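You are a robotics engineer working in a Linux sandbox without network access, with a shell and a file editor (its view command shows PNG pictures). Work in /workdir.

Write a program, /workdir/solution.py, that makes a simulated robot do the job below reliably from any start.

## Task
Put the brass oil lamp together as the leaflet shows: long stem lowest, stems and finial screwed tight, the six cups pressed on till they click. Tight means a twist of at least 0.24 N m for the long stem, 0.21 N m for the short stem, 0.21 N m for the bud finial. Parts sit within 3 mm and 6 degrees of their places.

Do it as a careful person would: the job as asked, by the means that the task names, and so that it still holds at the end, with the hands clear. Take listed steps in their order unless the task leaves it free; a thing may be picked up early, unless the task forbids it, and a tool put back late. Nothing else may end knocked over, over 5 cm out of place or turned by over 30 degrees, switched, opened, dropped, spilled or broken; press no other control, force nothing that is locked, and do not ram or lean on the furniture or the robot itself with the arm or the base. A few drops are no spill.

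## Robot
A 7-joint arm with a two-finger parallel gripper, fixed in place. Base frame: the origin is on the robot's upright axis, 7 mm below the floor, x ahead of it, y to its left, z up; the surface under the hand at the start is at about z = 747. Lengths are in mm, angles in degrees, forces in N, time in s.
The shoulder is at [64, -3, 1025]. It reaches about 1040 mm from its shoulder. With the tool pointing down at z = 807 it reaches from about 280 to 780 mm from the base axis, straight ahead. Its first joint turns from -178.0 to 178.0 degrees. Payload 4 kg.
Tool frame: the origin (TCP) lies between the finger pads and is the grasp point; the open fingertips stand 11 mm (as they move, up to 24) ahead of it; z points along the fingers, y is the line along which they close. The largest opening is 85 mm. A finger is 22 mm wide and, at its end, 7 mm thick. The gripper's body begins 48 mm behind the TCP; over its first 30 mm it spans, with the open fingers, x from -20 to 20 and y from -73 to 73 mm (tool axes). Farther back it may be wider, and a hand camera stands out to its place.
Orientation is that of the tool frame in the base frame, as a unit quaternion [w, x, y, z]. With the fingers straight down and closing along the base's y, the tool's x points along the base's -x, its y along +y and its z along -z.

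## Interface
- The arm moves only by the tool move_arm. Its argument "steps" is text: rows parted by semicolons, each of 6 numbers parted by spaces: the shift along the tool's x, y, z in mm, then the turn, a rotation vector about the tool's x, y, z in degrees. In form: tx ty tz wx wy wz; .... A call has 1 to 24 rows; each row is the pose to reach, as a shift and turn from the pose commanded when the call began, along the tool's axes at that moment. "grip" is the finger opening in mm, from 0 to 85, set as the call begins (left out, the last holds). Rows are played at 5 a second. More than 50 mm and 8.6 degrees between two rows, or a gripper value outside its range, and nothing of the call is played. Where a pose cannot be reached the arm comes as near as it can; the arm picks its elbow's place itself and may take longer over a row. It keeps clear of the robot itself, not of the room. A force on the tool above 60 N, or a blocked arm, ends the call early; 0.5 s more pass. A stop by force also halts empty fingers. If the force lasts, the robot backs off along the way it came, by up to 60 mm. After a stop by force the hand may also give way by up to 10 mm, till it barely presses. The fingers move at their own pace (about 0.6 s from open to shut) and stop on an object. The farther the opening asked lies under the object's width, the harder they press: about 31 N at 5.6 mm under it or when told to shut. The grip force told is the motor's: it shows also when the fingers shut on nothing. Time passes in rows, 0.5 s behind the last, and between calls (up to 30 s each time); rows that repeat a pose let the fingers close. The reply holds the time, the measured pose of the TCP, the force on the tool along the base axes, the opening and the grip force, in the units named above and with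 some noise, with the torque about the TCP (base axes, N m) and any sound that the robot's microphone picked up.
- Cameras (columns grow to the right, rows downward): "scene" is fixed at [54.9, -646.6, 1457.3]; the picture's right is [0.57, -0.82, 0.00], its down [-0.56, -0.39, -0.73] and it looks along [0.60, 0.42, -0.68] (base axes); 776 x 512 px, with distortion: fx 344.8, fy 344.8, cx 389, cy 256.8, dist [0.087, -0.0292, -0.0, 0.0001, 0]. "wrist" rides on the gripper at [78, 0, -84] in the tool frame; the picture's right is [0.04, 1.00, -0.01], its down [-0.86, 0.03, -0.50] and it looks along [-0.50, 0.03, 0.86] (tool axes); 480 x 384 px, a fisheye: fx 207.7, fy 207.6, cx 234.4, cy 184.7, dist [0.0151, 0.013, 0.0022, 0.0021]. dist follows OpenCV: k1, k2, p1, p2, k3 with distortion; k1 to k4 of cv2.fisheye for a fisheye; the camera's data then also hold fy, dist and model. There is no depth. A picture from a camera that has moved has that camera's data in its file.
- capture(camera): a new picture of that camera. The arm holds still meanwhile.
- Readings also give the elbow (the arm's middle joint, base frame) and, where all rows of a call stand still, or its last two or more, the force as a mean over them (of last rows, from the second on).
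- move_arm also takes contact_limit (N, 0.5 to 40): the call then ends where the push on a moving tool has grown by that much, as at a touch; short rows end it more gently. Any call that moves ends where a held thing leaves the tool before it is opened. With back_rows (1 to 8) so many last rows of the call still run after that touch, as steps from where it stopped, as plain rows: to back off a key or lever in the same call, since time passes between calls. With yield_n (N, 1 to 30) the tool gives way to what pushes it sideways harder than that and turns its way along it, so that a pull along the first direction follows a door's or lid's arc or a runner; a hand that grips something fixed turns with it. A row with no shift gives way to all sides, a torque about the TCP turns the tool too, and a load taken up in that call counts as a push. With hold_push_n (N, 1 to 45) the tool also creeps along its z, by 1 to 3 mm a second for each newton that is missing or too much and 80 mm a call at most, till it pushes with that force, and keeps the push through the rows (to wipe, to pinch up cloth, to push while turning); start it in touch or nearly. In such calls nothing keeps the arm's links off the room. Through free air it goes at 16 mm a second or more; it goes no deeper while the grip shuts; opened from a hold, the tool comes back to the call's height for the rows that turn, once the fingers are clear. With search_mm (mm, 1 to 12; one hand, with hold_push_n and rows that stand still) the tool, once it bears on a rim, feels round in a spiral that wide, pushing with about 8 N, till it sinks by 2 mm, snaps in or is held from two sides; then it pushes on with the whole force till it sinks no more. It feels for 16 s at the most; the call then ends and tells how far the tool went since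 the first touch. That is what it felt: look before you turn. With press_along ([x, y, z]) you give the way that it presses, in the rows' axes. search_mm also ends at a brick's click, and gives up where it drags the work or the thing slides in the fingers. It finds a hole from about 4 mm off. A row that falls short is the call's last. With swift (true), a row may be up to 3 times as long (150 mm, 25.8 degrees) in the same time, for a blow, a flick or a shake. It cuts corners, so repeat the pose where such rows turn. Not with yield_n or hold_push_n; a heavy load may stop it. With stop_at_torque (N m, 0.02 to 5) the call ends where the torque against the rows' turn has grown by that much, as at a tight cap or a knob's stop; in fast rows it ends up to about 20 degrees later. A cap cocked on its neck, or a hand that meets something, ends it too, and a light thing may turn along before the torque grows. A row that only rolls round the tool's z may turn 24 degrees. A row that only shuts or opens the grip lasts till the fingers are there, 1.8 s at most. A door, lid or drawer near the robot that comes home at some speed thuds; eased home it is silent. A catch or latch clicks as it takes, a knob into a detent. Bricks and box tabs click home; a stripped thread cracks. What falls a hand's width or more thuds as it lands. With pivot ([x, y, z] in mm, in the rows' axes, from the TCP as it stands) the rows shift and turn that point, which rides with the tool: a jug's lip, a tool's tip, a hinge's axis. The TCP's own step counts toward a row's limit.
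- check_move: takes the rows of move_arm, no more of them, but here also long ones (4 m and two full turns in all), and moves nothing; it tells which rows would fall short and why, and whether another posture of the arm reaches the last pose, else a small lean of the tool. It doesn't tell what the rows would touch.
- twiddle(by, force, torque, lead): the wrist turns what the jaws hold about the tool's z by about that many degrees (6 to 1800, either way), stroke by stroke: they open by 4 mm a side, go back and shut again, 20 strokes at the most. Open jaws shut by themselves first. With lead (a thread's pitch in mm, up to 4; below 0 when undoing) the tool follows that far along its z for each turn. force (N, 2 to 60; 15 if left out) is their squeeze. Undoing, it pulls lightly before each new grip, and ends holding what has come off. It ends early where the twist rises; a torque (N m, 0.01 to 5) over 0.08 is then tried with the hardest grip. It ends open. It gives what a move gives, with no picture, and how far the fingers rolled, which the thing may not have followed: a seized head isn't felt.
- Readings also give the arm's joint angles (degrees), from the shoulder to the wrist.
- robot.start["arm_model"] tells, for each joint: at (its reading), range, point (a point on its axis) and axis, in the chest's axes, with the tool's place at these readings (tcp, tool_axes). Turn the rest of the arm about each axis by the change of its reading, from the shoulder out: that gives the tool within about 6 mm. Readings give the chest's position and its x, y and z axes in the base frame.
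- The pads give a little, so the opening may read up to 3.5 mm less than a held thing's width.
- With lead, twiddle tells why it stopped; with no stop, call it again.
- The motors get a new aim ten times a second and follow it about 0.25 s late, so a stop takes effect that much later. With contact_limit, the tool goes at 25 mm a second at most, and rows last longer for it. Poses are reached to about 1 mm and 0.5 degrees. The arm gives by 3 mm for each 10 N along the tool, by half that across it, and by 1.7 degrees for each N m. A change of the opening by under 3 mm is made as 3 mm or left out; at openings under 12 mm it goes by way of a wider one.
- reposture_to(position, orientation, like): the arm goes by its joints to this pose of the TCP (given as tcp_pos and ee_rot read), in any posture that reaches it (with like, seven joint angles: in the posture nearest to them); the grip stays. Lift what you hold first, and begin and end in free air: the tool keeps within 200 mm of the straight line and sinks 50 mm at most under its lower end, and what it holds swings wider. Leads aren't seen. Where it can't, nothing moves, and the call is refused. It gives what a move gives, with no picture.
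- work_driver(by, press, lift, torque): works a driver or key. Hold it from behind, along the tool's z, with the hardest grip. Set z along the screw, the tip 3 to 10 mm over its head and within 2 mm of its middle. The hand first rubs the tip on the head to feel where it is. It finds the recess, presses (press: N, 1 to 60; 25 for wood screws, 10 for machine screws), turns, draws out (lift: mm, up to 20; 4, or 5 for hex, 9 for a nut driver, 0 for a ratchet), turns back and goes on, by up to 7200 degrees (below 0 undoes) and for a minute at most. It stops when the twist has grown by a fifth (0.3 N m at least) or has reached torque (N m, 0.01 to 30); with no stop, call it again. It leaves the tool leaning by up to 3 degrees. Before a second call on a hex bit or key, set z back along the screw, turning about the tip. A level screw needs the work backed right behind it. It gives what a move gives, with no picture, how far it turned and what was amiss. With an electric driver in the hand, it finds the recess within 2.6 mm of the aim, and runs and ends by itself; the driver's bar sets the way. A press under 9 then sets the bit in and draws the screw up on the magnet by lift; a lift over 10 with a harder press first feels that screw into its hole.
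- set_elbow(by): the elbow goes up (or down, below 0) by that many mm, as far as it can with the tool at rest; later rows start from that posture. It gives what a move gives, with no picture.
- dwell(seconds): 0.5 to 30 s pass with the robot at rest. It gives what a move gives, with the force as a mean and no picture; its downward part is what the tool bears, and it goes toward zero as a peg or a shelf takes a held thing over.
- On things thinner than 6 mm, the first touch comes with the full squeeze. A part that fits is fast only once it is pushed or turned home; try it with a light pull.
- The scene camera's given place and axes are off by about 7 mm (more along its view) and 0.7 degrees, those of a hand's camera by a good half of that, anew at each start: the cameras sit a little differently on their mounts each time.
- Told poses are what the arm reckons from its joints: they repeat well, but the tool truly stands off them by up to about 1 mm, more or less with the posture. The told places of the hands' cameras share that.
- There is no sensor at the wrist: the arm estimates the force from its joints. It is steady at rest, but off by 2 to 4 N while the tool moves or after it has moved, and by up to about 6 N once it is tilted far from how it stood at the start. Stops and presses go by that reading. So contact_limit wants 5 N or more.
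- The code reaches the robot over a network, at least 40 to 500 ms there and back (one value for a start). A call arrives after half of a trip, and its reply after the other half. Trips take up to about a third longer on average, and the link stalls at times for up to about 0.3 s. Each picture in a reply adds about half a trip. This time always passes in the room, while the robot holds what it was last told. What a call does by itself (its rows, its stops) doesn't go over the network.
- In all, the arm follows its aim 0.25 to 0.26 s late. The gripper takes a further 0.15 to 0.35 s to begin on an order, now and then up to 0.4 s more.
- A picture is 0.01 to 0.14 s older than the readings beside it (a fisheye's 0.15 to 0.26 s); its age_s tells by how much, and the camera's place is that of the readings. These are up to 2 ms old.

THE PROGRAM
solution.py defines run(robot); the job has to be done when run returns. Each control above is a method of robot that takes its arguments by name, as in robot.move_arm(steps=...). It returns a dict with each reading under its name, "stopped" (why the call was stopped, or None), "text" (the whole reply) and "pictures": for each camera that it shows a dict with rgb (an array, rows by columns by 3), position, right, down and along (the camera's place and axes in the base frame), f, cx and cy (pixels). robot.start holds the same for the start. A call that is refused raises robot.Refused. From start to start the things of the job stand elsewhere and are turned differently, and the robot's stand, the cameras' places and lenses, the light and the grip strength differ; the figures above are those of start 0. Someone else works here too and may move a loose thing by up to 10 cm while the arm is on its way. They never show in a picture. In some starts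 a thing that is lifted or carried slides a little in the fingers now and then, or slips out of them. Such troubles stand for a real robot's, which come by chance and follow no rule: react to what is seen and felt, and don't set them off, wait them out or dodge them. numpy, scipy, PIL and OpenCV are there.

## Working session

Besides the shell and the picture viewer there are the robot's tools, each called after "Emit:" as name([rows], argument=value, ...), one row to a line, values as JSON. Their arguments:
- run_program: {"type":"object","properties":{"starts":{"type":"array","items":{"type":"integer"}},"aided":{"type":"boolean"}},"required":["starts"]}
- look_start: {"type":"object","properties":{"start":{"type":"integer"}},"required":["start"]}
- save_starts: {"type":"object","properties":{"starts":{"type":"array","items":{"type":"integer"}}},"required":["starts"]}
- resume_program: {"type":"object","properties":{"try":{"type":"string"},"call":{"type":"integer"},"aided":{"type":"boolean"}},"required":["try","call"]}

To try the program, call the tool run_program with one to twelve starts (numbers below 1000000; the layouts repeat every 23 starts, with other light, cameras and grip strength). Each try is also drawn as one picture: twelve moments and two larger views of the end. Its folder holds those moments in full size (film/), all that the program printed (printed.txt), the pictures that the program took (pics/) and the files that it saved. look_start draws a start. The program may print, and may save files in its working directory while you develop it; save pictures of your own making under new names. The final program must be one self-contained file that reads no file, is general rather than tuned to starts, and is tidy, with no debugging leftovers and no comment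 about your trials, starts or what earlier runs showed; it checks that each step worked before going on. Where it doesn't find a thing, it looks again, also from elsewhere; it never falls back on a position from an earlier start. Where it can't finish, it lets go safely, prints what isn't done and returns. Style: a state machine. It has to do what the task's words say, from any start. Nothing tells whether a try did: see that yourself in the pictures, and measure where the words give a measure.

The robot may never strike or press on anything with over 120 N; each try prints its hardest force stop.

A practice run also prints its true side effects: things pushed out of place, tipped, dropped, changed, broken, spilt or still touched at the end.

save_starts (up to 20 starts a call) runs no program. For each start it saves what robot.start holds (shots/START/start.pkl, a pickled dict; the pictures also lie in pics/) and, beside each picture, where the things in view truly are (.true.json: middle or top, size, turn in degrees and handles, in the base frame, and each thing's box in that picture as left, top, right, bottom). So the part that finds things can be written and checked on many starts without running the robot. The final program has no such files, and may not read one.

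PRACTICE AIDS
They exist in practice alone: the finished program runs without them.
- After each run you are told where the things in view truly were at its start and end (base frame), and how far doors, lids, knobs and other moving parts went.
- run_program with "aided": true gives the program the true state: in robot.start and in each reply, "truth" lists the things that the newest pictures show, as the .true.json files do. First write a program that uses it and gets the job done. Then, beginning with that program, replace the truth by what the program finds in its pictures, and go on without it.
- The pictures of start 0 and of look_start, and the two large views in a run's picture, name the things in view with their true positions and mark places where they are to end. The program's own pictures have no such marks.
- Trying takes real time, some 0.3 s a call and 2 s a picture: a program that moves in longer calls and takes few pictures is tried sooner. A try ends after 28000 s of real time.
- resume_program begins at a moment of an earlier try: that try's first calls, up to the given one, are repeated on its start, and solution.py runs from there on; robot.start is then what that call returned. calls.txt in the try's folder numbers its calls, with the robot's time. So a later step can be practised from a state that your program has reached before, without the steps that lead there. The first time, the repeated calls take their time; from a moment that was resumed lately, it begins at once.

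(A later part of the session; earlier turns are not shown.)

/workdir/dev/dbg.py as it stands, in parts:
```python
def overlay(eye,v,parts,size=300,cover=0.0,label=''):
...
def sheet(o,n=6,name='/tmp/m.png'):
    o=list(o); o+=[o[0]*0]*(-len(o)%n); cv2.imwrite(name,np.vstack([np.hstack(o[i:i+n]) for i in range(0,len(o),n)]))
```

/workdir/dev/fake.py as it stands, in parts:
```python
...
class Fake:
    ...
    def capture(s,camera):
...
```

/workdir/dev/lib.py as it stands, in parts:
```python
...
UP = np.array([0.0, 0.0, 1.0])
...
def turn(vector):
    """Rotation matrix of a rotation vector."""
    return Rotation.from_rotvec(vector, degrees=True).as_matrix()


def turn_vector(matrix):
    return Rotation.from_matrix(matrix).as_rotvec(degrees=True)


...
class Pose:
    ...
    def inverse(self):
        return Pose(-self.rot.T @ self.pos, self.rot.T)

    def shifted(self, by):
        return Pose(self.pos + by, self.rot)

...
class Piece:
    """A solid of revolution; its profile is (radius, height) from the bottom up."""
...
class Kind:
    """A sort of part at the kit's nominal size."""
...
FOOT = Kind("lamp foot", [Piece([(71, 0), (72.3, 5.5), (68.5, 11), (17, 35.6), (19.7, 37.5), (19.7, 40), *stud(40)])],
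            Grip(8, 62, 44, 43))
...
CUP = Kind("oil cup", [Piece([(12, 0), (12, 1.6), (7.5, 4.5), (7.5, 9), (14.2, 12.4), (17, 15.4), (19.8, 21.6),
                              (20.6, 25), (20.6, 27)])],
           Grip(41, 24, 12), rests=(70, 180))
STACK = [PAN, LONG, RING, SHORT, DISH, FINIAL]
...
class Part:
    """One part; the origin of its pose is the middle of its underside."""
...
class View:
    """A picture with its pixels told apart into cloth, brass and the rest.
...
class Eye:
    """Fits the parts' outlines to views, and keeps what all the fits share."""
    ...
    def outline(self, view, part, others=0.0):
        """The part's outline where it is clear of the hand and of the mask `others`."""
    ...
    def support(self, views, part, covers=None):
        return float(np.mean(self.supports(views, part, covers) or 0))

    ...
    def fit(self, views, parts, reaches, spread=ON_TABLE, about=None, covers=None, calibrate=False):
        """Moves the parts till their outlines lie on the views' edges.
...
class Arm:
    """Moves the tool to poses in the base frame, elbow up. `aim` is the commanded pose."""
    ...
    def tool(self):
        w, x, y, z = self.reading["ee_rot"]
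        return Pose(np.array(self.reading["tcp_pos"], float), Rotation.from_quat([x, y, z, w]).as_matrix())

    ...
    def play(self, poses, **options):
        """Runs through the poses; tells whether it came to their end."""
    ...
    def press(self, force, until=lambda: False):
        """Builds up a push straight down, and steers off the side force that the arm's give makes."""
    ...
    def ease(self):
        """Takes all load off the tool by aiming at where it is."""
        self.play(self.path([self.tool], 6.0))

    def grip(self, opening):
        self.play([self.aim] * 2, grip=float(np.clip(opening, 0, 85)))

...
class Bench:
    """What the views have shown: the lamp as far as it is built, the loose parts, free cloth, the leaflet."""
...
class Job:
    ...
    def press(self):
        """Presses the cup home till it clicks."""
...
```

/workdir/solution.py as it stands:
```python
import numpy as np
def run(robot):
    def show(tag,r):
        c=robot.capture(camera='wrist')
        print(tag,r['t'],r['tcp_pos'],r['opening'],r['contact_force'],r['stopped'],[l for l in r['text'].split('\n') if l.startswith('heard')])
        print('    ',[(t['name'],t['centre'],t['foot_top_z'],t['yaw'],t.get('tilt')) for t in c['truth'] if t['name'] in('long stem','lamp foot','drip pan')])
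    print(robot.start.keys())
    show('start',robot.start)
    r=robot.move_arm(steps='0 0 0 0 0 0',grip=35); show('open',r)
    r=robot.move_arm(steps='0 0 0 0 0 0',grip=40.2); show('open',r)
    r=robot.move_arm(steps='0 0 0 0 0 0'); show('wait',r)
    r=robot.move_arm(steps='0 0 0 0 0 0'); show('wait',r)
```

```bash
cd /workdir && cat src/b_vision.py; cat dev/dbg.py
```

```text
# --------------------------------------------------------------------------- pictures

BRASS_LEVEL = 0.45


def sample(image, pixels):
    pixels = np.clip(pixels, -99, 9999).astype(np.float32)
    return cv2.remap(image, pixels[..., 0], pixels[..., 1], cv2.INTER_LINEAR)


def fill_hull(mask, pixels):
    corners = np.round(np.clip(pixels.reshape(-1, 2), -3000, 3000) * 8).astype(np.int32)
    cv2.fillConvexPoly(mask, cv2.convexHull(corners), 1, shift=3)


def large_patches(mask, width, area):
    """The patches of the mask that are at least that wide and that large."""
    opened = cv2.morphologyEx(mask.astype(np.uint8), cv2.MORPH_OPEN, np.ones((width, width)))
    _, labels, stats, _ = cv2.connectedComponentsWithStats(opened)
    return (labels > 0) & (stats[labels, cv2.CC_STAT_AREA] >= area)


class View:
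    """A picture with its pixels told apart into cloth, brass and the rest.

    `seat` (shift and turn in the camera's axes) corrects the camera's told place; the views of
    one camera share it.
    """

    def __init__(self, picture, seat, tool=None, opening=85.0):
        self.lens, self.seat, self.tool = picture, seat, tool
        axes = np.array([picture["right"], picture["down"], picture["along"]]).T
        self.told = Pose(np.array(picture["position"], float), Rotation.from_matrix(axes).as_matrix())
        rgb = picture["rgb"].astype(np.float32)
        cloth_colour = self.cloth_colour(rgb)
        self.tint = rgb / cloth_colour
        smooth = cv2.GaussianBlur(self.tint, (0, 0), 0.6)
        yellow = (smooth[..., 0] - smooth[..., 2]) / (smooth.mean(2) + 0.1)
        yellow[cv2.blur(rgb.max(2), (5, 5)) < 7] = 0
        light = smooth[..., 0] * cloth_colour[0]
        pale = light / max(1.9 * cloth_colour[0], 110)
        self.paper = large_patches((pale > 1) & (yellow < BRASS_LEVEL), 7, 2500).astype(np.float32)
        flat_glare = np.clip(light / max(2.6 * cloth_colour[0], 170) - 1 + BRASS_LEVEL, 0, 1)
        rim_glare = np.minimum((light - 130) / 100, cv2.morphologyEx(light, cv2.MORPH_TOPHAT, np.ones((11, 11))) / 90)
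        self.brass = np.maximum(yellow, rim_glare)
        self.brass = np.maximum(self.brass, flat_glare * (1 - cv2.dilate(self.paper, np.ones((5, 5)))))
        red, green, blue = cv2.split(cv2.GaussianBlur(self.tint, (0, 0), 1.0) + 0.03)
        self.cloth = ((green > 0.44 * (red + blue)) & (np.abs(yellow) < 0.3) & (light < 170)
                      & (green > 0.2)).astype(np.float32)
        self.open = np.zeros(rgb.shape[:2], np.float32)
        self.open[2:-2, 2:-2] = 1
        if tool is not None:
            rows, columns = np.indices(self.open.shape)
            self.open[np.hypot(columns - picture["cx"], rows - picture["cy"]) > 225] = 0
            self.open[self.hand_mask(opening) > 0] = 0

    @staticmethod
    def cloth_colour(rgb):
        colours = cv2.blur(rgb, (5, 5))[::4, ::4].reshape(-1, 3) + 1
        lit = (colours[:, 1] > 22) & (colours[:, 2] > 0.5 * colours[:, 1]) & (colours[:, 0] < 1.7 * colours[:, 2])
        colours = colours[lit] if lit.any() else colours
        greenness = np.log(colours) @ [-0.75, 1, -0.25]
        top = np.percentile(greenness, 95)
        return np.median(colours[greenness >= top - 0.4 * abs(top)], axis=0)

    def hand_mask(self, opening):
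        mask = np.zeros(self.open.shape, np.uint8)
        for corners in box_corners(hand_boxes(opening)[:7]):
            fill_hull(mask, self.pixels(self.tool.to_outer(corners)))
        margin = 5 if self.seat.any() else 21
        return cv2.dilate(mask, np.ones((margin, margin)))

    def camera(self):
        return self.told @ Pose(self.seat[:3], turn(self.seat[3:]))

    def pixels(self, points):
        lens, k = self.lens, self.lens["dist"]
        seen = self.camera().to_inner(points)
        aside = np.hypot(seen[..., 0], seen[..., 1]) + 1e-9
        angle = np.arctan2(aside, seen[..., 2])
        if lens["model"] == "fisheye":
            spread = angle * np.polyval([k[3], k[2], k[1], k[0], 1], np.minimum(angle, 1.3) ** 2)
        else:
            slope = np.tan(np.minimum(angle, 1.5))
            spread = slope * np.polyval([k[4], k[1], k[0], 1], np.minimum(slope, 1.6) ** 2)
        return seen[..., :2] * (spread / aside)[..., None] * [lens["f"], lens["fy"]] + [lens["cx"], lens["cy"]]

    def pixels_per_mm(self, point):
        return self.lens["f"] / np.linalg.norm(point - self.told.pos)

    def edges(self, pixels, normals, reach):
        """Along each normal, the nearest place within reach where brass ends; nan for none."""
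        rows, side = np.arange(len(pixels)), 8
        steps = np.arange(-reach - 2, reach + 2.01, 0.25)
        brass = sample(self.brass, pixels[:, None] + normals[:, None] * steps[:, None])
        ends = ((brass[:, side:-side] >= BRASS_LEVEL) & (brass[:, side + 1:1 - side] < BRASS_LEVEL)
                & (brass[:, :-2 * side] > BRASS_LEVEL) & (brass[:, 2 * side:] < 0.33))
        nearest = np.argmin(np.where(ends, np.abs(steps[side:-side]), np.inf), axis=1)
        rough = steps[nearest + side]
        steps = np.arange(-2.5, 2.51, 0.25)
        line = pixels[:, None] + normals[:, None] * (rough[:, None] + steps)[..., None]
        tint = sample(self.tint, line)
        inner, outer = tint[:, 1:4].mean(1), tint[:, -3:].mean(1)
        glaring = tint[:, :8, 2].max(1) > 1.3 * outer[:, 2] + 0.2
        contrast = np.where(glaring[:, None], [1, 1, 0], [1, 0, -1])
        share = np.einsum("ijk,ik->ij", tint - (inner + outer)[:, None] / 2, contrast)
        halves = (share[:, :-1] > 0) & (share[:, 1:] <= 0)
        half = np.argmin(np.where(halves, np.abs(steps[:-1] + 0.3), np.inf), axis=1)
        fine = steps[half] + 0.25 * share[rows, half] / (share[rows, half] - share[rows, half + 1] + 1e-9)
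        good = ends[rows, nearest] & halves[rows, half] & (sample(self.open, line).min(1) > 0.99)
        return np.where(good, rough + fine, np.nan)

    def dark_dot(self, pixel, radius, reach):
        """The middle of a hole of that radius in brass, within reach of the pixel, or None."""
        half = int(1.8 * radius + reach + 2)
        grid = np.stack(np.meshgrid(*[np.arange(-half, half + 0.1, 0.5)] * 2), -1)
        red = sample(self.tint[..., 0], pixel + grid)
        darkness = np.where(np.linalg.norm(grid, axis=2) <= reach, cv2.GaussianBlur(red, (0, 0), radius), np.inf)
        middle = grid.reshape(-1, 2)[np.argmin(darkness)]
        for _ in range(3):
            away = np.linalg.norm(grid - middle, axis=2) / radius
            core, collar = np.median(red[away < 0.5]), np.percentile(red[(away > 1.4) & (away < 1.8)], 15)
            if core > 0.45 * collar or sample(self.open, pixel + grid)[away < 1.5].min() < 0.99:
                return None
            weight = np.clip(2 - 3 * (red - core) / (collar - core + 1e-6), 0, 1) * (away < 1.5)
            middle = (grid * weight[..., None]).sum((0, 1)) / weight.sum()
        return pixel + middle


class Eye:
    """Fits the parts' outlines to views, and keeps what all the fits share."""

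    SHARED_SPREAD = np.array([4, 4, 8, 0.4, 0.4, 0.4, 25, 0.1, 0.5])
    ON_TABLE = (30, 30, 0, 0, 0, 20)

    def __init__(self, table_guess):
        self.shared = np.array([0, 0, 0, 0, 0, 0, table_guess, 1, 0], float)
        self.expected = self.shared.copy()

    seat = property(lambda self: self.shared[:6])
    table = property(lambda self: self.shared[6])
    scale = property(lambda self: self.shared[7])
    bloom = property(lambda self: self.shared[8])

    def points(self, part, local):
        return part.pose.to_outer(self.scale * np.asarray(local))

    def skin(self, parts):
        return np.concatenate([np.zeros((0, 3))] + [self.points(part, part.kind.skin) for part in parts])

    def top(self, part):
        return self.points(part, part.kind.height * UP)

    def middle(self, part):
        return self.points(part, part.kind.height / 2 * UP)

    def mask(self, view, parts):
        mask = np.zeros(view.open.shape, np.uint8)
        for part in parts:
            for piece in part.kind.pieces:
                hoops = view.pixels(self.points(part, piece.hoops[1:-1]))
                for k in range(len(hoops) - 1):
                    fill_hull(mask, hoops[k:k + 2])
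        return mask.astype(np.float32)

    def outline(self, view, part, others=0.0):
        """The part's outline where it is clear of the hand and of the mask `others`."""
        eye = part.pose.to_inner(view.camera().pos) / self.scale
        local, tangents, outward = map(np.concatenate, zip(*(piece.contour(eye) for piece in part.kind.pieces)))
        pixels, ahead, out = view.pixels(self.points(part, [local, local + 0.1 * tangents, local + 0.1 * outward]))
        normals = unit((ahead - pixels)[:, ::-1] * [1, -1])
        normals *= np.sign(((out - pixels) * normals).sum(1))[:, None]
        beside = pixels[:, None] + normals[:, None] * np.array([[1.6], [3.0]])
        clear = sample(view.open * (1 - np.maximum(self.mask(view, [part]), others)), beside).min(1) > 0.5
        return local[clear], pixels[clear], normals[clear]

    def supports(self, views, part, covers=None, least=12):
        """For each view that shows enough of the part's outline, the share of it that lies on an edge."""
        shares = []
        for view, cover in zip(views, covers or [0.0] * len(views)):
            _, pixels, normals = self.outline(view, part, cover)
            if len(pixels) >= least:
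                reach = 1.3 + (0.4 + part.kind.scallop) * view.pixels_per_mm(part.pos)
                shares.append(np.mean(np.abs(view.edges(pixels, normals, reach + 1) - self.bloom) < reach))
        return shares

    def support(self, views, part, covers=None):
        return float(np.mean(self.supports(views, part, covers) or 0))

    def absent(self, view, part, share=0.6):
        """Tells whether the view shows cloth in over that share of the part's place."""
        inside = cv2.erode(self.mask(view, [part]), np.ones((3, 3))) * view.open
        bare = view.cloth * (view.brass < BRASS_LEVEL)
        return inside.sum() > 60 and (inside * bare).sum() > share * inside.sum()

    def matches(self, view, part, reach_mm, cover):
        """Model points, the pixels they are seen at, normals, spreads, and which are edges."""
        zoom = view.pixels_per_mm(self.middle(part))
        reach = max(1.5, (reach_mm + part.kind.scallop) * zoom)
        local, pixels, normals = self.outline(view, part, cover)
        found = view.edges(pixels, normals, reach) if len(pixels) else np.zeros(0)
        good = np.isfinite(found)
        spread = np.hypot(0.5, 1.5 * part.kind.scallop * zoom) * max(1.0, good.sum() / 60) ** 0.5
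        rows = np.c_[local, pixels + normals * found[:, None], normals, np.full((len(found), 2), [spread, 1])][good]
        if part.kind.hole and zoom > 0.9 and part.tilt < 60:
            dot = view.dark_dot(view.pixels(self.top(part)), 4 * zoom, min(reach, 7 * zoom))
            if dot is not None:
                rows = np.r_[rows, [[0, 0, part.kind.height, *dot, *axis, 0.1, 0] for axis in np.eye(2)]]
        return rows[:, :3], rows[:, 3:5], rows[:, 5:7], rows[:, 7], rows[:, 8], reach

    def fit(self, views, parts, reaches, spread=ON_TABLE, about=None, covers=None, calibrate=False):
        """Moves the parts till their outlines lie on the views' edges.

        `spread` tells how far a part may shift and turn, in the axes and about the origin of the
        pose `about`; with `calibrate` the shared values move too.
        """
        begun, table = [part.pose for part in parts], self.table
        spreads = np.r_[self.SHARED_SPREAD * calibrate, np.tile(spread, len(parts))]
        slots = range(9, len(spreads), 6)
        for slot, part in zip(slots, parts):
            spreads[slot + 5] *= part.kind.spokes or 30 < part.tilt < 150
        expected = np.r_[self.expected, np.zeros(len(spreads) - 9)]
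        values, free = np.r_[self.shared, expected[9:]], np.nonzero(spreads)[0]

        def apply(values):
            self.shared[:] = values[:9]
            for part, pose, slot in zip(parts, begun, slots):
                pivot = about or Pose(pose.to_outer(part.kind.height / 2 * UP))
                motion = pivot @ Pose(values[slot:slot + 3], turn(values[slot + 3:slot + 6])) @ pivot.inverse()
                part.pose = (motion @ pose).shifted((self.table - table) * UP)

        def misses(view, part, local, seen, normals, spread, is_edge, reach):
            return ((seen - view.pixels(self.points(part, local))) * normals).sum(1) - self.bloom * is_edge

        for reach in reaches:
            pairs = [(slot, (view, part, *self.matches(view, part, reach, cover)))
                     for view, cover in zip(views, covers or [0.0] * len(views)) for slot, part in zip(slots, parts)]
            pairs = [(slot, pair) for slot, pair in pairs if len(pair[2]) >= 2]
            if not pairs:
                return
            before = [misses(*pair) for _, pair in pairs]
            slopes = []
            for index in free:
                apply(values + 1e-3 * (np.arange(len(values)) == index))
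                slopes.append(np.concatenate([
                    (misses(*pair) - miss) * 1e3 if index < 9 or slot <= index < slot + 6 else 0 * miss
                    for (slot, pair), miss in zip(pairs, before)]))
            slopes, miss, change = np.array(slopes).T, np.concatenate(before), np.zeros(len(free))
            noise = np.concatenate([pair[5] for _, pair in pairs])
            soft = np.concatenate([np.maximum(pair[5], pair[7] / 2.5) for _, pair in pairs])
            for _ in range(6):
                weights = 1 / noise ** 2 / (1 + ((miss + slopes @ change) / soft) ** 2)
                change = -np.linalg.solve(slopes.T * weights @ slopes + np.diag(spreads[free] ** -2.0),
                                          slopes.T @ (weights * miss) + (values - expected)[free] / spreads[free] ** 2)
            values[free] += change
            apply(values)


class TableMap:
    """The views laid over each other on a level plane: where there is cloth, brass or paper."""

    CELL, HALF = 2.5, 1150.0

    def __init__(self, views, height, covers=None):
        ticks = np.arange(-self.HALF, self.HALF, self.CELL)
        self.grid = np.stack([*np.meshgrid(ticks, ticks, indexing="ij"), np.full((len(ticks),) * 2, height)], -1)
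        total = 0.0
        for view, cover in zip(views, covers or [0.0] * len(views)):
            seen = view.open * (1 - cover)
            layers = [seen, seen * view.cloth, seen * (view.brass > BRASS_LEVEL), seen * view.paper]
            total = total + sample(np.dstack(layers).astype(np.float32), view.pixels(self.grid))
        seen, cloth, brass, paper = cv2.split(total)
        self.cloth = self.largest(ndimage.binary_opening(cloth > np.maximum(0.6, 0.15 * seen), iterations=2))
        self.table = np.zeros(self.cloth.shape, np.uint8)
        if self.cloth.any():
            fill_hull(self.table, np.argwhere(self.cloth)[:, ::-1])
        self.table = ndimage.binary_erosion(self.table, iterations=5)
        self.paper = ndimage.binary_fill_holes(large_patches((paper > 0.5) & (cloth < 0.5) & self.table, 7, 1500))
        self.brass = np.where(self.table & ~self.paper, brass / np.maximum(seen, 0.8), 0).astype(np.float32)
        self.brass *= np.clip(1 - cloth / np.maximum(seen, 1), 0, 1)

    @staticmethod
    def largest(mask):
        labels, count = ndimage.label(mask)
        return labels == np.argmax(np.bincount(labels.ravel())[1:]) + 1 if count else mask

    def cells(self, points):
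        cells = np.round((np.asarray(points)[..., :2] + self.HALF) / self.CELL).astype(int)
        return tuple(np.moveaxis(np.clip(cells, 0, len(self.grid) - 1), -1, 0))

    def depth(self, mask):
        return cv2.distanceTransform(mask.astype(np.uint8), cv2.DIST_L2, 5) * self.CELL

    def lumps(self, least):
        """Middles and radii of the lumps of brass, the thickest first."""
        depth = cv2.GaussianBlur(self.depth(ndimage.binary_fill_holes(self.brass > 0.5)), (0, 0), 1.0)
        peaks = (depth == ndimage.maximum_filter(depth, 7)) & (depth > least)
        return sorted(zip(self.grid[peaks], depth[peaks]), key=lambda lump: -lump[1])

    def best_star(self, scale):
        """The place and turn at which the branch ring's six arms match best."""
        best = (-np.inf, None, None)
        for angle in range(0, 60, 5):
            pattern = np.zeros((81, 81), np.float32)
            for offset, sign in ((0, 1), (30, -1)):
                arms = polar(scale * np.arange(28, 76, 2.0)[:, None], 0, np.radians(np.arange(0, 360, 60) + angle + offset))
                np.add.at(pattern, tuple(np.round(arms[..., :2].reshape(-1, 2).T / self.CELL).astype(int) + 40), sign)
            score = cv2.filter2D(self.brass, -1, cv2.GaussianBlur(pattern, (0, 0), 1.0))
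            if score.max() > best[0]:
                best = (score.max(), self.grid.reshape(-1, 3)[score.argmax()], angle)
        return best[1:]



def overlay(eye,v,parts,size=300,cover=0.0,label=''):
    U=np.concatenate([v.pixels(eye.skin([p])) for p in parts]); U=np.clip(U,0,[480,384])
    c=(U.max(0)+U.min(0))/2; h=(U.max(0)-U.min(0)).max()/2+8; z=size/2/h
    rgb=(v.lens['rgb'][:,:,::-1]/255.)**.8*255
    rgb[...,2]+=40*(1-v.open)
    im=cv2.warpAffine(np.clip(rgb,0,255).astype(np.uint8),np.array([[z,0,size/2-c[0]*z],[0,z,size/2-c[1]*z]]),(size,size),flags=cv2.INTER_CUBIC)
    P=lambda u:tuple(np.round((u-c)*z+size/2).astype(int))
    for p in parts:
        for u in eye.outline(v,p,cover)[1]: cv2.circle(im,P(u),1,(255,0,255),-1)
        for u in eye.matches(v,p,1.5,cover)[1]: cv2.circle(im,P(u),1,(255,255,0),-1)
    cv2.putText(im,label,(3,14),0,.45,(255,255,255))
    return im
def sheet(o,n=6,name='/tmp/m.png'):
    o=list(o); o+=[o[0]*0]*(-len(o)%n); cv2.imwrite(name,np.vstack([np.hstack(o[i:i+n]) for i in range(0,len(o),n)]))
```

```bash
cd /workdir && cat src/d_find.py src/e_plan.py
```

```text
# --------------------------------------------------------------------------- what is on the table

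class Bench:
    """What the views have shown: the lamp as far as it is built, the loose parts, free cloth, the leaflet."""

    SURE = 0.6

    def __init__(self, eye):
        self.eye = eye
        self.lamp, self.loose = None, []
        self.spots, self.spot_room, self.leaflet = np.zeros((0, 3)), np.zeros(0), np.zeros((0, 3))

    def others(self, part=None):
        return [other for other in [self.lamp, *self.loose] if other is not part]

    def obstacles(self, part=None):
        return np.concatenate([self.eye.skin(self.others(part)), self.leaflet])

    def covers(self, views, parts):
        return [cv2.dilate(self.eye.mask(view, parts), np.ones((5, 5))) for view in views]

    def resting(self, kind, middle, rot):
        """The part turned that way on the cloth, with its middle over that place."""
        part = Part(kind, Pose(np.zeros(3), rot))
        lowest = self.eye.skin([part])[:, 2].min() if part.tilt > 1 else 0.0
        part.pose = Pose(at_height(middle - self.eye.middle(part), self.eye.table - lowest), rot)
        return part

    def find_foot(self, views):
        """Finds the foot, the largest part, and with it the table's height and the kit's size."""
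        eye = self.eye
        for place, _ in TableMap(views, eye.table + 8).lumps(45)[:1]:
            self.lamp = Part(FOOT, Pose(at_height(place, eye.table)))
            eye.fit(views, [self.lamp], (25, 15, 8, 4, 2), calibrate=True)
            if min(eye.supports(views, self.lamp, least=40), default=0) > 0.3 and 0.85 < eye.scale < 1.2:
                return True
        eye.shared[:] = eye.expected
        self.lamp = None
        return False

    def chart(self, views, away):
        """Notes where there is cloth and where the leaflet stands, leaning in the direction `away`."""
        chart = TableMap(views, self.eye.table)
        room = chart.depth(chart.table & ~chart.paper)[::4, ::4]
        self.spots, self.spot_room = chart.grid[::4, ::4][room > 0], room[room > 0]
        front = chart.paper & ndimage.binary_dilation(chart.cloth)
        posts = np.arange(0, 261, 10)[:, None] * (UP + 0.25 * heading(away))
        self.leaflet = (chart.grid[front][::5, None] + posts).reshape(-1, 3)

    def guesses(self, chart, kinds, fallen):
        """Parts that might explain the chart's lumps of brass."""
        eye = self.eye
        if RING in kinds:
            place, angle = chart.best_star(eye.scale)
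            for tilt in (0, *RING.rests * fallen):
                yield self.resting(RING, place, turn(angle * UP) @ turn([tilt, 0, 0]))
        for place, radius in chart.lumps(5):
            for kind in kinds:
                if kind is not RING and 0.3 < radius / (kind.radius * eye.scale) < 1.9:
                    for tilt in (0, *kind.rests * fallen):
                        for side in range(0, 360, 30 if tilt % 180 else 360):
                            yield self.resting(kind, place, turn(tilt * heading(side)))

    def find(self, views, wanted, fallen=False):
        """Adds the parts of the wanted kinds that the views show; with `fallen`, also those that lie."""
        eye, wanted = self.eye, list(wanted)
        covers = self.covers(views, self.others())
        rated = []
        for part in self.guesses(TableMap(views, eye.table + 8, covers), list(dict.fromkeys(wanted)), fallen):
            middle = eye.middle(part)
            near = [k for k, view in enumerate(views) if sample(view.open, view.pixels(middle)[None, None]) > 0.5]
            near = sorted(near, key=lambda k: -views[k].pixels_per_mm(middle))[:6]
            some, hidden = [views[k] for k in near], [covers[k] for k in near]
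            eye.fit(some, [part], (9, 5, 3), covers=hidden)
            rated.append((eye.support(some, part, hidden), part))
        for support, part in sorted(rated, key=lambda pair: -pair[0] - pair[1].kind.radius / 300):
            if support > self.SURE and part.kind in wanted and not self.crowded(part):
                wanted.remove(part.kind)
                self.loose.append(part)

    def crowded(self, part):
        """Tells whether a known part already takes up this one's place."""
        middle = self.eye.middle(part)
        gaps = np.linalg.norm(self.eye.skin(self.others()) - at_height(middle, self.eye.table + 8), axis=1)
        return gaps.min() < 10 or any(level_distance(middle, self.eye.middle(other)) < 20 for other in self.others())

    def forget_moved(self, view, held):
        """Forgets the loose parts in whose places the view shows cloth."""
        self.loose = [part for part in self.loose if part is held or not self.eye.absent(view, part)]

    def follow(self, views, part, held=()):
        """Fits a part that should be about where it was; tells whether it is."""
        eye, before = self.eye, part.pose
        covers = self.covers(views, [*self.others(part), *held])
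        eye.fit(views, [part], (10, 5, 2), covers=covers)
        if part.kind.spokes:
            turned = [Part(part.kind, part.pose @ Pose(np.zeros(3), turn(a * UP))) for a in range(-28, 30, 4)]
            part.pose = max(turned, key=lambda guess: eye.support(views, guess, covers)).pose
        eye.fit(views, [part], (3, 1.5), covers=covers)
        if eye.support(views, part, covers) > 0.35 and not any(eye.absent(view, part, 0.2) for view in views):
            return True
        part.pose = before
        return False

    def refind_lamp(self, views):
        """Finds the lamp again after it has been shifted."""
        before = self.lamp.pose
        for place in [before.pos, *(place for place, _ in TableMap(views, self.eye.table + 8).lumps(45)[:2])]:
            self.lamp.pose = Pose(at_height(place, self.eye.table), before.rot)
            if self.follow(views, self.lamp):
                return True
        self.lamp.pose = before
        return False


# --------------------------------------------------------------------------- planning

class Planner:
    """Chooses grasps, free places and ways that keep the arm and what it holds clear of the rest."""

    LAMP_RANGE = (410.0, 520.0)     # from the shoulder, so that all round and over the lamp is in reach
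    PART_RANGE = (400.0, 660.0)     # where the hand can take a part straight from above
    LAMP_ROOM = 145.0               # radius that the finished lamp and a hand beside it need
    MARGIN = 20.0

    def __init__(self, arm, bench):
        self.arm, self.bench, self.eye = arm, bench, bench.eye

    def clearance(self, tool, opening, points):
        return min(hand_clearance(tool, opening, points), self.arm.link_clearance(tool, points))

    def above_table(self, tool, opening):
        return tool.to_outer(box_corners(hand_boxes(opening)[6:]))[..., 2].min() > self.eye.table + 6

    def wide(self, kind):
        """The opening with which the fingers pass round a part."""
        return kind.grip.width * self.eye.scale + 15

    def grasp_pose(self, part, yaw, lean):
        """The pose with the part's grip point between the pads, as deep in as the fingertips may go."""
        grip, scale, rot = part.kind.grip, self.eye.scale, tool_turn(yaw, lean)
        point = self.eye.points(part, grip.height * UP)
        floor = self.eye.table + (grip.floor * scale if part.tilt < 20 else 2.5)
        deepest = (point[2] - floor - 11 * abs(rot[2, 0])) / -rot[2, 2]
        bite = min((grip.height - grip.fingertips) * scale, deepest)
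        return Pose(point + (bite - fingertip(grip.width * scale)) * rot[:, 2], rot)

    def grasp(self, part):
        """The best pose in which to take the part: straight from above where the arm can."""
        arm, points, opening = self.arm, self.bench.obstacles(part), self.wide(part.kind)
        out = arm.outward(part.pos)
        if part.tilt < 20:
            choices = [(out + yaw, lean, -lean / 3 - 4 * (lean > 0))
                       for yaw in range(-135, 136, 15) for lean in (0, 12, 20, 25, 30, 35, 40, 45, 50, 55)]
        elif part.tilt > 160:
            choices = [(out + yaw, 45, 0) for yaw in range(-60, 61, 15)]
        else:
            bottom = bearing(-part.pose.rot[:, 2])
            choices = [(bottom, lean, -abs(lean - 0.55 * part.tilt) / 3) for lean in (30, 40, 50, 55)]
            choices += [(bottom + side, lean, -12 - lean / 10) for side in (0, 180) for lean in (0, 15, 30)]
        rated = []
        for yaw, lean, liking in choices:
            pose = self.grasp_pose(part, yaw, lean)
            if arm.reaches(pose) and arm.reaches(self.hover(pose, part)) and self.above_table(pose, opening):
                room = min(self.clearance(pose.shifted(z * UP), opening, points) for z in (0, 30, 60))
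                rated.append((min(room, 12) + 3 * min(room - 3, 0) + liking - abs(arm.yaw(pose)) / 60, pose))
        if not rated:
            raise Trouble(f"the {part.kind.name} is out of reach")
        return max(rated, key=lambda pair: pair[0])[1]

    def hover(self, grasp, part):
        """The pose over the grasp in which the fingertips are clear of the part's top."""
        return Pose(at_height(grasp.pos, self.eye.skin([part])[:, 2].max() + 42), grasp.rot)

    def straight(self, part):
        """Tells whether the part stands where it can be taken straight from above."""
        return part.tilt < 20 and self.grasp(part).rot[2, 2] < -0.999

    def placing(self, held, target, liking=lambda pose: 0.0):
        """The best tool pose that holds the part at the target, spun about the upright as needed."""
        arm, points, rated = self.arm, self.bench.obstacles(held.part), []
        for spin in range(0, 360, 6):
            pose = Pose(target.pos, turn(spin * UP) @ target.rot) @ held.in_hand.inverse()
            if arm.reaches(pose) and arm.reaches(pose.shifted(40 * UP)):
                room = min(self.clearance(pose.shifted(z * UP), arm.opening + 10, points) for z in (-7, 20, 45))
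                rated.append((min(room, 12) + liking(pose) - abs(arm.yaw(pose)) / 150, pose))
        if not rated:
            raise Trouble(f"the place for the {held.part.kind.name} is out of reach")
        return max(rated, key=lambda pair: pair[0])[1]

    def free_place(self, part, radius, ranges, lamp_site=None):
        """The place on the cloth near the part that best leaves that radius free round it."""
        bench, scale = self.bench, self.eye.scale
        spots = bench.spots[:, :2]
        discs = [(self.eye.middle(other), scale * max(other.kind.radius, other.kind.height / 2 * (other.tilt > 20)))
                 for other in bench.others(part)]
        if lamp_site is not None:
            discs.append((lamp_site, self.LAMP_ROOM * scale))
        lack = sum(np.maximum(radius + size - np.linalg.norm(spots - place[:2], axis=1), 0) for place, size in discs)
        reach = np.linalg.norm(spots - self.arm.shoulder[:2], axis=1)
        cost = (np.linalg.norm(spots - part.pos[:2], axis=1) + 30 * lack + 100 * np.abs(reach - np.clip(reach, *ranges))
                + 40 * np.maximum(radius - bench.spot_room, 0) + 4 * np.maximum(radius + 50 - bench.spot_room, 0))
        return at_height(spots[np.argmin(cost)], self.eye.table)

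    def way(self, goal, opening, held=None):
        """Corners of a way to the goal that goes over what stands about, no higher than need be."""
        arm, start = self.arm, self.arm.aim
        points = self.bench.obstacles(held and held.part)
        tree = cKDTree(points)

        def room(pose):
            gap = self.clearance(pose, opening, points)
            if held:
                load = (pose @ held.in_hand).to_outer(self.eye.scale * held.part.kind.skin[::2])
                gap = min(gap, tree.query(load, distance_upper_bound=40)[0].min())
            return gap

        ends = [(end.pos, min(room(end) - 3, self.MARGIN, 8)) for end in (start, goal)]
        for z in np.arange(min(start.pos[2], goal.pos[2]), self.eye.table + 420, 15):
            corners = [arm.drawn_in(Pose(at_height(end.pos, z), end.rot)) for end in (start, goal) if z > end.pos[2]]
            if all(arm.reaches(pose, spare=4)
                   and room(pose) >= min(self.MARGIN, *(least + level_distance(pose.pos, at) / 3 for at, least in ends))
                   for pose in arm.path([*corners, goal], 15)):
                return [*corners, goal]
        raise Trouble("there is no clear way")
```

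```bash
cd /workdir/dev && cat > ld.py <<'EOF'
import pickle,sys
exec(open('/workdir/dev/lib.py').read()); exec(open('/workdir/dev/dbg.py').read())
np.set_printoptions(precision=1, suppress=True, linewidth=200)
K={k.name:k for k in STACK+[FOOT,CUP]}
def load(run): return pickle.load(open(f'/workdir/runs/{run}/shots.pkl','rb'))
def scene(s):
    eye=Eye(745.); eye.shared[:]=s['shared']; b=Bench(eye)
    v=View(dict(s['lens'],rgb=cv2.imdecode(s['png'],1)),eye.seat,Pose(*s['tool']),s['opening'])
    b.loose=[Part(K[n],Pose(*p)) for n,p in s['loose']]
    if s['lamp']: b.lamp=Part(FOOT if len(s['lamp'][1])==1 else Kind('lamp',[Piece(a,Pose(*p)) for a,p in s['lamp'][1]],FOOT.grip,spokes=s['lamp'][2]),Pose(*s['lamp'][0]))
    return eye,b,v
EOF
cat > t_hold.py <<'EOF'
from ld import *
o=[]
for run,idx in(('020_start17',[18,19,21,22,37,38,50,51,53,54,57,58]),('020_start6',[15,16,24,25,30,31])):
    S=load(run)
    for i in idx:
        s=S[i]; eye,b,v=scene(s); h=Pose(*s['held'][1]); p=Part(K[s['held'][0]],v.tool@h)
        o.append(overlay(eye,v,[p],label=f'{i} {s["state"]}'))
        eye.fit([v],[p],(8,4,2,1.5),spread=(3,.3,2,0,1.5,0),about=v.tool)
        d=v.tool.inverse()@p.pose@h.inverse(); print(i,s['state'],p.kind.name,d.pos,turn_vector(d.rot),len(eye.outline(v,p)[0]),eye.support([v],p))
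sheet(o)
EOF
python3 t_hold.py
```

```text
18 PICK drip pan [-0.3  0.2 -1.8] [-0. -0. -0.] 29 0.7931034482758621
19 ALIGN drip pan [-0.6  0.2 -1. ] [-0.   0.2 -0. ] 29 1.0
21 PICK long stem [-3.3  0.1  2.8] [-0.   1.1  0. ] 45 0.8666666666666667
22 ALIGN long stem [-2.2  0.1  2.8] [ 0.   0.9 -0. ] 47 0.9787234042553191
37 PICK short stem [-3.5 -0.2  2.5] [ 0.   2.2 -0. ] 47 0.9574468085106383
38 ALIGN short stem [-2.7  0.1  2.3] [0.  2.1 0. ] 51 0.8431372549019608
50 PICK crown dish [0.3 0.2 0.2] [-0.  -0.5 -0. ] 32 0.5
51 ALIGN crown dish [0.5 0.6 1.2] [-0.  -0.6  0. ] 33 0.8181818181818182
53 PICK bud finial [-1.6  0.2  3.1] [-0.  -0.6  0. ] 30 0.9333333333333333
54 ALIGN bud finial [-1.8  0.5  3.1] [ 0.  -0.5 -0. ] 28 1.0
57 PICK oil cup [ 2.8  0.5 -1.1] [-0.  -2.6  0. ] 46 0.8043478260869565
58 ALIGN oil cup [0.2 0.3 1.3] [-0.  -1.2  0. ] 47 0.9574468085106383
15 PICK lamp foot [-0.7 -0.1  0.4] [0.  0.4 0. ] 41 1.0
16 SET_DOWN lamp foot [-1.2  0.1  1. ] [-0.   3.6  0. ] 47 0.9787234042553191
24 PICK drip pan [-2.3  0.5 -1.5] [-0. -0. -0.] 28 0.8571428571428571
25 ALIGN drip pan [-3.1  0.6  0.1] [-0. -0. -0.] 28 1.0
30 PICK long stem [-3.4  0.5  2.8] [ 0.   0.7 -0. ] 41 0.926829268292683
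31 ALIGN long stem [-2.3  0.6  2.9] [-0.  -0.4 -0. ] 41 0.8536585365853658
```

View /tmp/m.png

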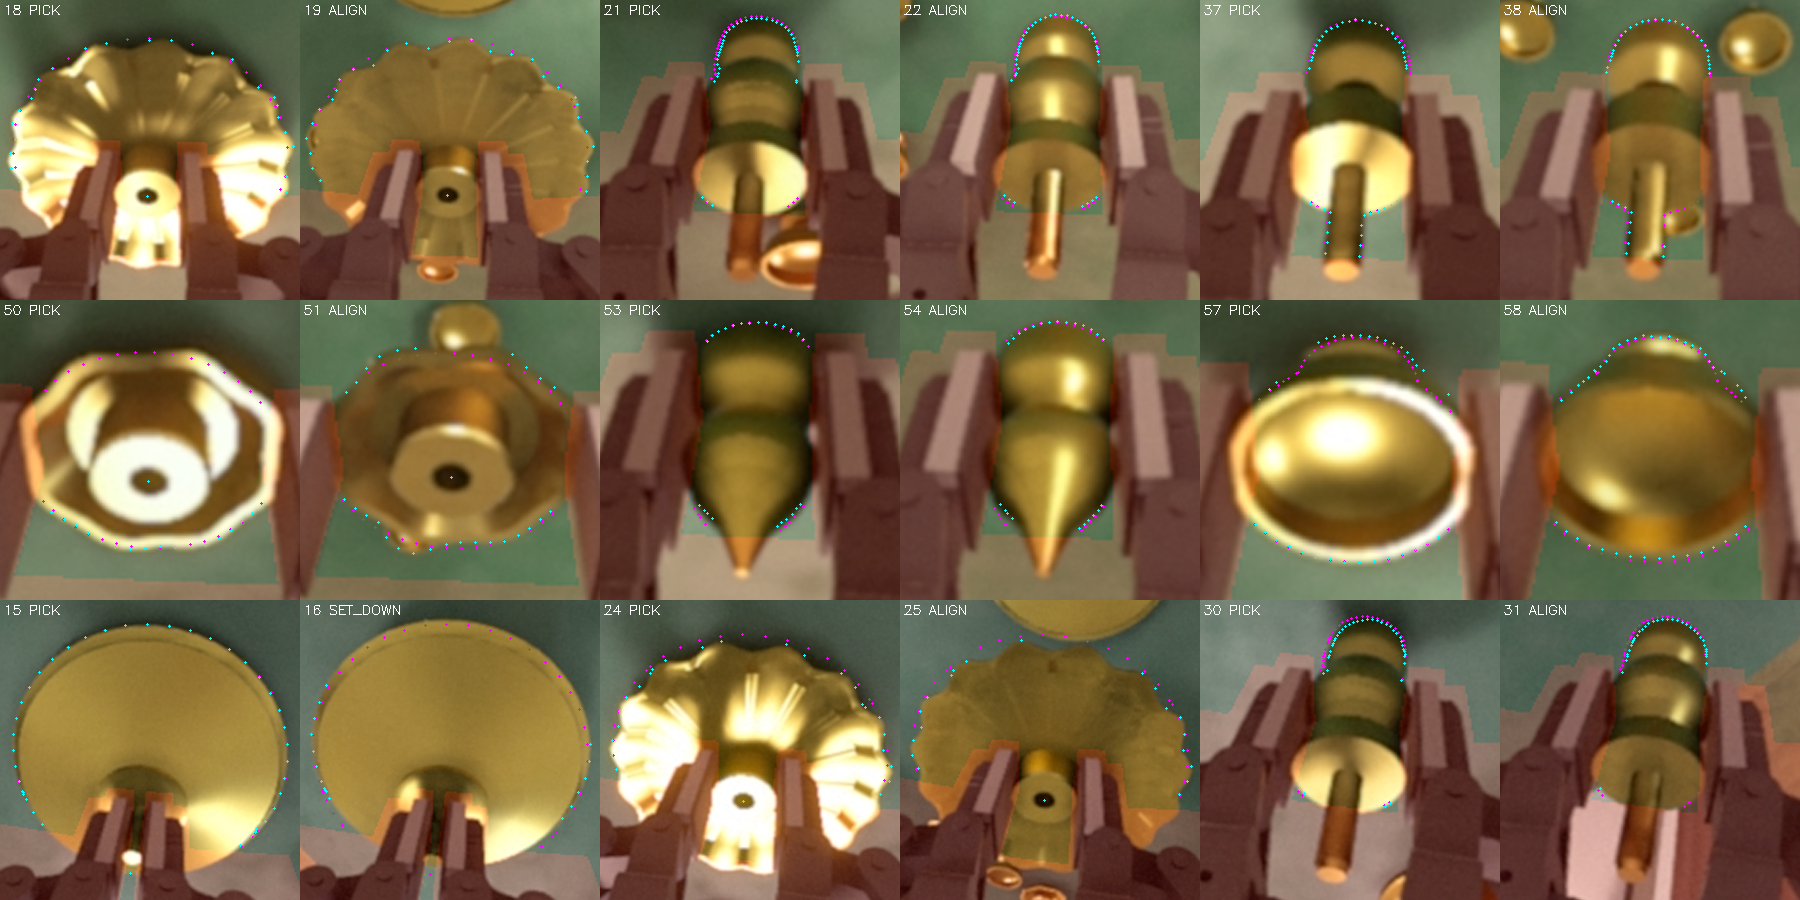

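```bash
cd /workdir && cat > dev/x1.py <<'EOF'

np.set_printoptions(precision=2, suppress=True, linewidth=200)
def run(robot):
    arm=Arm(robot)
    def show(tag,pic=False):
        r=arm.reading
        print(tag,r['t'],arm.tool.pos,r['opening'],arm.force,r['ft_torque'],r['stopped'],[l for l in r['text'].split('\n') if l.startswith('heard')])
        if pic: print('    ',[(t['name'],t['centre'],t['foot_top_z'],t['yaw'],t.get('tilt')) for t in robot.capture(camera='wrist')['truth'] if t['name'] in('long stem','lamp foot','drip pan')])
    def pull():
        a=arm.aim
        for h in (2,4,6):
            arm.play([a.shifted(h*UP)]*2); show(' pull %d'%h)
        arm.play([a.shifted(3*UP),a,a]); show(' back',True)
    show('start',True); pull()
    for k in range(3):
        arm.press(10); show('pressed')
        a=arm.aim
        arm.play([a@Pose(np.array([0,0,1.25*q/360]),turn(q*UP)) for q in range(8,49,8)]); show('rolled',True)
        arm.ease(); show('eased'); pull()
    arm.grip(45); show('open',True)
EOF
cat dev/lib.py dev/x1.py > solution.py
```

```text
(no output)
```

Emit:
resume_program(try="020_start17", call=70, aided=true)

```text
start 17: the program ran to its end; ended at 173 s after 38 calls; force stops 0; side effects: none; picture: runs/022_start17/film.png
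truly, at the start (base frame, mm): lamp foot middle [676.0, 136.0, 782.0], turned -98.0 degrees; drip pan middle [502.0, 263.0, 758.0], turned -132.0 degrees; branch ring middle [825.0, 339.0, 758.0], turned -82.0 degrees; crown dish middle [689.0, 27.0, 758.0], turned -150.0 degrees; long stem middle [748.0, -118.0, 792.0], turned -62.0 degrees; short stem middle [676.0, 550.0, 784.0], turned -74.0 degrees; bud finial middle [573.0, 488.0, 776.0], turned -133.0 degrees; oil cup middle [518.0, 141.0, 762.0], turned -108.0 degrees; oil cup middle [592.0, -13.0, 762.0], turned -77.0 degrees; oil cup middle [462.0, 5.0, 762.0], turned -113.0 degrees; oil cup middle [773.0, 64.0, 762.0], turned -112.0 degrees; oil cup middle [754.0, -13.0, 762.0], turned -103.0 degrees; oil cup middle [653.0, -122.0, 762.0], turned -102.0 degrees
truly, at the end (base frame, mm): lamp foot middle [492.0, -172.0, 782.0], turned -134.0 degrees; drip pan middle [492.0, -172.0, 796.0], turned 177.0 degrees; branch ring middle [825.0, 339.0, 758.0], turned -82.0 degrees; crown dish middle [689.0, 27.0, 758.0], turned -150.0 degrees; long stem middle [492.0, -172.0, 850.0], turned 151.0 degrees; short stem middle [676.0, 550.0, 784.0], turned -74.0 degrees; bud finial middle [573.0, 488.0, 776.0], turned -133.0 degrees; oil cup middle [518.0, 141.0, 762.0], turned -108.0 degrees; oil cup middle [592.0, -13.0, 762.0], turned -77.0 degrees; oil cup middle [462.0, 5.0, 762.0], turned -113.0 degrees; oil cup middle [773.0, 64.0, 762.0], turned -112.0 degrees; oil cup middle [754.0, -13.0, 762.0], turned -103.0 degrees; oil cup middle [653.0, -122.0, 762.0], turned -102.0 degrees
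amp foot', [492.0, -171.0, 782.0], [749.0, 814.0], -134.0, 0), ('drip pan', [491.0, -171.0, 796.0], [787.0, 804.0], 177.0, 0), ('long stem', [492.0, -171.0, 851.0], [808.0, 893.0], -114.0, 0)]
pressed 151.2 [ 491.3 -171.4  858.7] 30.0 [-2.1  2.5  8. ] [-0.05, 0.67, 0.26] None []
rolled 153.1 [ 491.5 -171.5  858.5] 30.0 [-6.3  2.3  8.7] [-0.29, -0.28, 0.09] None []
     [('lamp foot', [492.0, -171.0, 782.0], [749.0, 814.0], -134.0, 0), ('drip pan', [491.0, -171.0, 796.0], [787.0, 804.0], 177.0, 0), ('long stem', [492.0, -171.0, 850.0], [808.0, 893.0], -162.0, 0)]
eased 154.7 [ 491.4 -171.5  858.5] 30.0 [-3.1  1.4 -3.7] [-0.01, 0.08, 0.02] None []
 pull 2 155.9 [ 491.4 -171.5  858.5] 30.0 [-1.2  0.6 -7. ] [0.0, 0.02, 0.01] None []
 pull 4 157.0 [ 491.4 -171.4  858.5] 30.0 [  0.4  -0.1 -12.1] [-0.02, -0.03, 0.01] None []
 pull 6 158.2 [ 491.7 -171.9  859.5] 30.0 [  0.   -0.2 -16.2] [0.01, 0.01, -0.01] None []
 back 159.5 [ 491.5 -172.   858.6] 30.0 [-2.6  0.8 -4.6] [0.08, 0.03, -0.02] None []
     [('lamp foot', [492.0, -172.0, 782.0], [749.0, 814.0], -134.0, 0), ('drip pan', [491.0, -172.0, 796.0], [787.0, 804.0], 177.0, 0), ('long stem', [492.0, -172.0, 850.0], [808.0, 893.0], -161.0, 0)]
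pressed 162.1 [ 491.5 -172.   858.6] 30.0 [-3.2  1.4  9.9] [0.12, 0.23, -0.01] None []
rolled 164.0 [ 491.7 -172.1  858.4] 30.0 [-1.3  0.1  9.5] [0.07, 0.05, 0.18] None []
     [('lamp foot', [492.0, -172.0, 782.0], [749.0, 814.0], -134.0, 0), ('drip pan', [491.0, -172.0, 796.0], [787.0, 804.0], 177.0, 0), ('long stem', [492.0, -172.0, 850.0], [808.0, 893.0], 151.0, 0)]
eased 165.5 [ 491.6 -172.1  858.4] 30.0 [-0.2  0.2 -0.8] [0.12, 0.14, 0.17] None []
 pull 2 166.6 [ 491.6 -172.1  858.5] 30.0 [ 1.4 -0.3 -5.5] [0.1, 0.08, 0.16] None []
 pull 4 167.8 [ 491.6 -172.1  858.5] 30.0 [  1.8  -0.6 -11.6] [0.09, 0.05, 0.15] None []
 pull 6 168.9 [ 491.6 -172.2  859.2] 30.0 [  1.5  -0.1 -16.4] [0.02, 0.16, 0.14] None []
 back 170.2 [ 491.9 -172.1  858.4] 30.0 [ 1.8  1.9 -2.8] [0.09, 0.09, 0.09] None []
     [('lamp foot', [492.0, -172.0, 782.0], [749.0, 814.0], -134.0, 0), ('drip pan', [492.0, -172.0, 796.0], [787.0, 804.0], 177.0, 0), ('long stem', [492.0, -172.0, 850.0], [808.0, 893.0], 151.0, 0)]
open 172.1 [ 491.5 -172.6  858.2] 44.8 [ 1.72  0.69 -1.87] [0.08, 0.09, -0.01] None []
     [('lamp foot', [492.0, -172.0, 782.0], [749.0, 814.0], -134.0, 0), ('drip pan', [492.0, -172.0, 796.0], [787.0, 804.0], 177.0, 0), ('long stem', [492.0, -172.0, 850.0], [808.0, 893.0], 151.0, 0)]
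```

```bash
cd /workdir && head -18 runs/022_start17/printed.txt
```

```text
start 133.0 [ 492.7 -171.5  863.3] 30.0 [-0.5  1.1 -1.6] [-0.07, 0.02, -0.02] stopped in row 7: the force on the tool changed by as much as was asked; the commanded pose now lies on the row's line, as far along as the tool got []
     [('lamp foot', [492.0, -171.0, 782.0], [749.0, 814.0], -134.0, 0), ('drip pan', [491.0, -171.0, 796.0], [787.0, 804.0], 177.0, 0), ('long stem', [493.0, -172.0, 855.0], [813.0, 898.0], -66.0, 0)]
 pull 2 134.5 [ 492.8 -171.9  865.2] 30.0 [ 0.5  1.  -2.1] [-0.1, 0.03, 0.06] None []
 pull 4 135.6 [ 492.6 -171.5  867.2] 30.0 [ 0.8  0.5 -1.9] [-0.05, 0.07, -0.02] None []
 pull 6 136.8 [ 492.5 -171.6  869.4] 30.0 [ 0.9  0.7 -2.1] [-0.1, 0.1, -0.05] None []
 back 138.1 [ 492.7 -171.8  863.7] 30.0 [ 0.3  0.9 -0.5] [-0.06, 0.15, 0.2] None []
     [('lamp foot', [492.0, -171.0, 782.0], [749.0, 814.0], -134.0, 0), ('drip pan', [491.0, -171.0, 796.0], [787.0, 804.0], 177.0, 0), ('long stem', [493.0, -172.0, 855.0], [813.0, 898.0], -66.0, 0)]
pressed 140.7 [ 491.5 -171.1  858.8] 30.0 [-1.8  2.7  9.3] [-0.12, 0.39, 0.19] None []
rolled 142.6 [ 491.6 -171.   858.7] 30.0 [-1.4  3.4 10.4] [-0.1, 0.14, 0.22] None []
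     [('lamp foot', [492.0, -171.0, 782.0], [749.0, 814.0], -134.0, 0), ('drip pan', [491.0, -171.0, 796.0], [787.0, 804.0], 177.0, 0), ('long stem', [492.0, -171.0, 851.0], [808.0, 893.0], -114.0, 0)]
eased 143.8 [ 491.6 -171.   858.7] 30.0 [1.4 2.2 1. ] [-0.23, 0.24, 0.2] None []
 pull 2 145.0 [ 491.6 -171.   858.7] 30.0 [ 2.7  1.6 -5.1] [-0.23, 0.2, 0.2] None []
 pull 4 146.1 [ 491.6 -171.   858.7] 30.0 [  3.2   1.3 -11.4] [-0.23, 0.19, 0.21] None []
 pull 6 147.2 [ 491.3 -170.9  859.2] 30.0 [  2.3   1.7 -15.7] [-0.14, 0.44, 0.24] None []
 back 148.6 [ 491.3 -171.4  858.7] 30.0 [-0.2  2.6 -3.2] [-0.11, 0.5, 0.25] None []
     [('lamp foot', [492.0, -171.0, 782.0], [749.0, 814.0], -134.0, 0), ('drip pan', [491.0, -171.0, 796.0], [787.0, 804.0], 177.0, 0), ('long stem', [492.0, -171.0, 851.0], [808.0, 893.0], -114.0, 0)]
pressed 151.2 [ 491.3 -171.4  858.7] 30.0 [-2.1  2.5  8. ] [-0.05, 0.67, 0.26] None []
rolled 153.1 [ 491.5 -171.5  858.5] 30.0 [-6.3  2.3  8.7] [-0.29, -0.28, 0.09] None []
```

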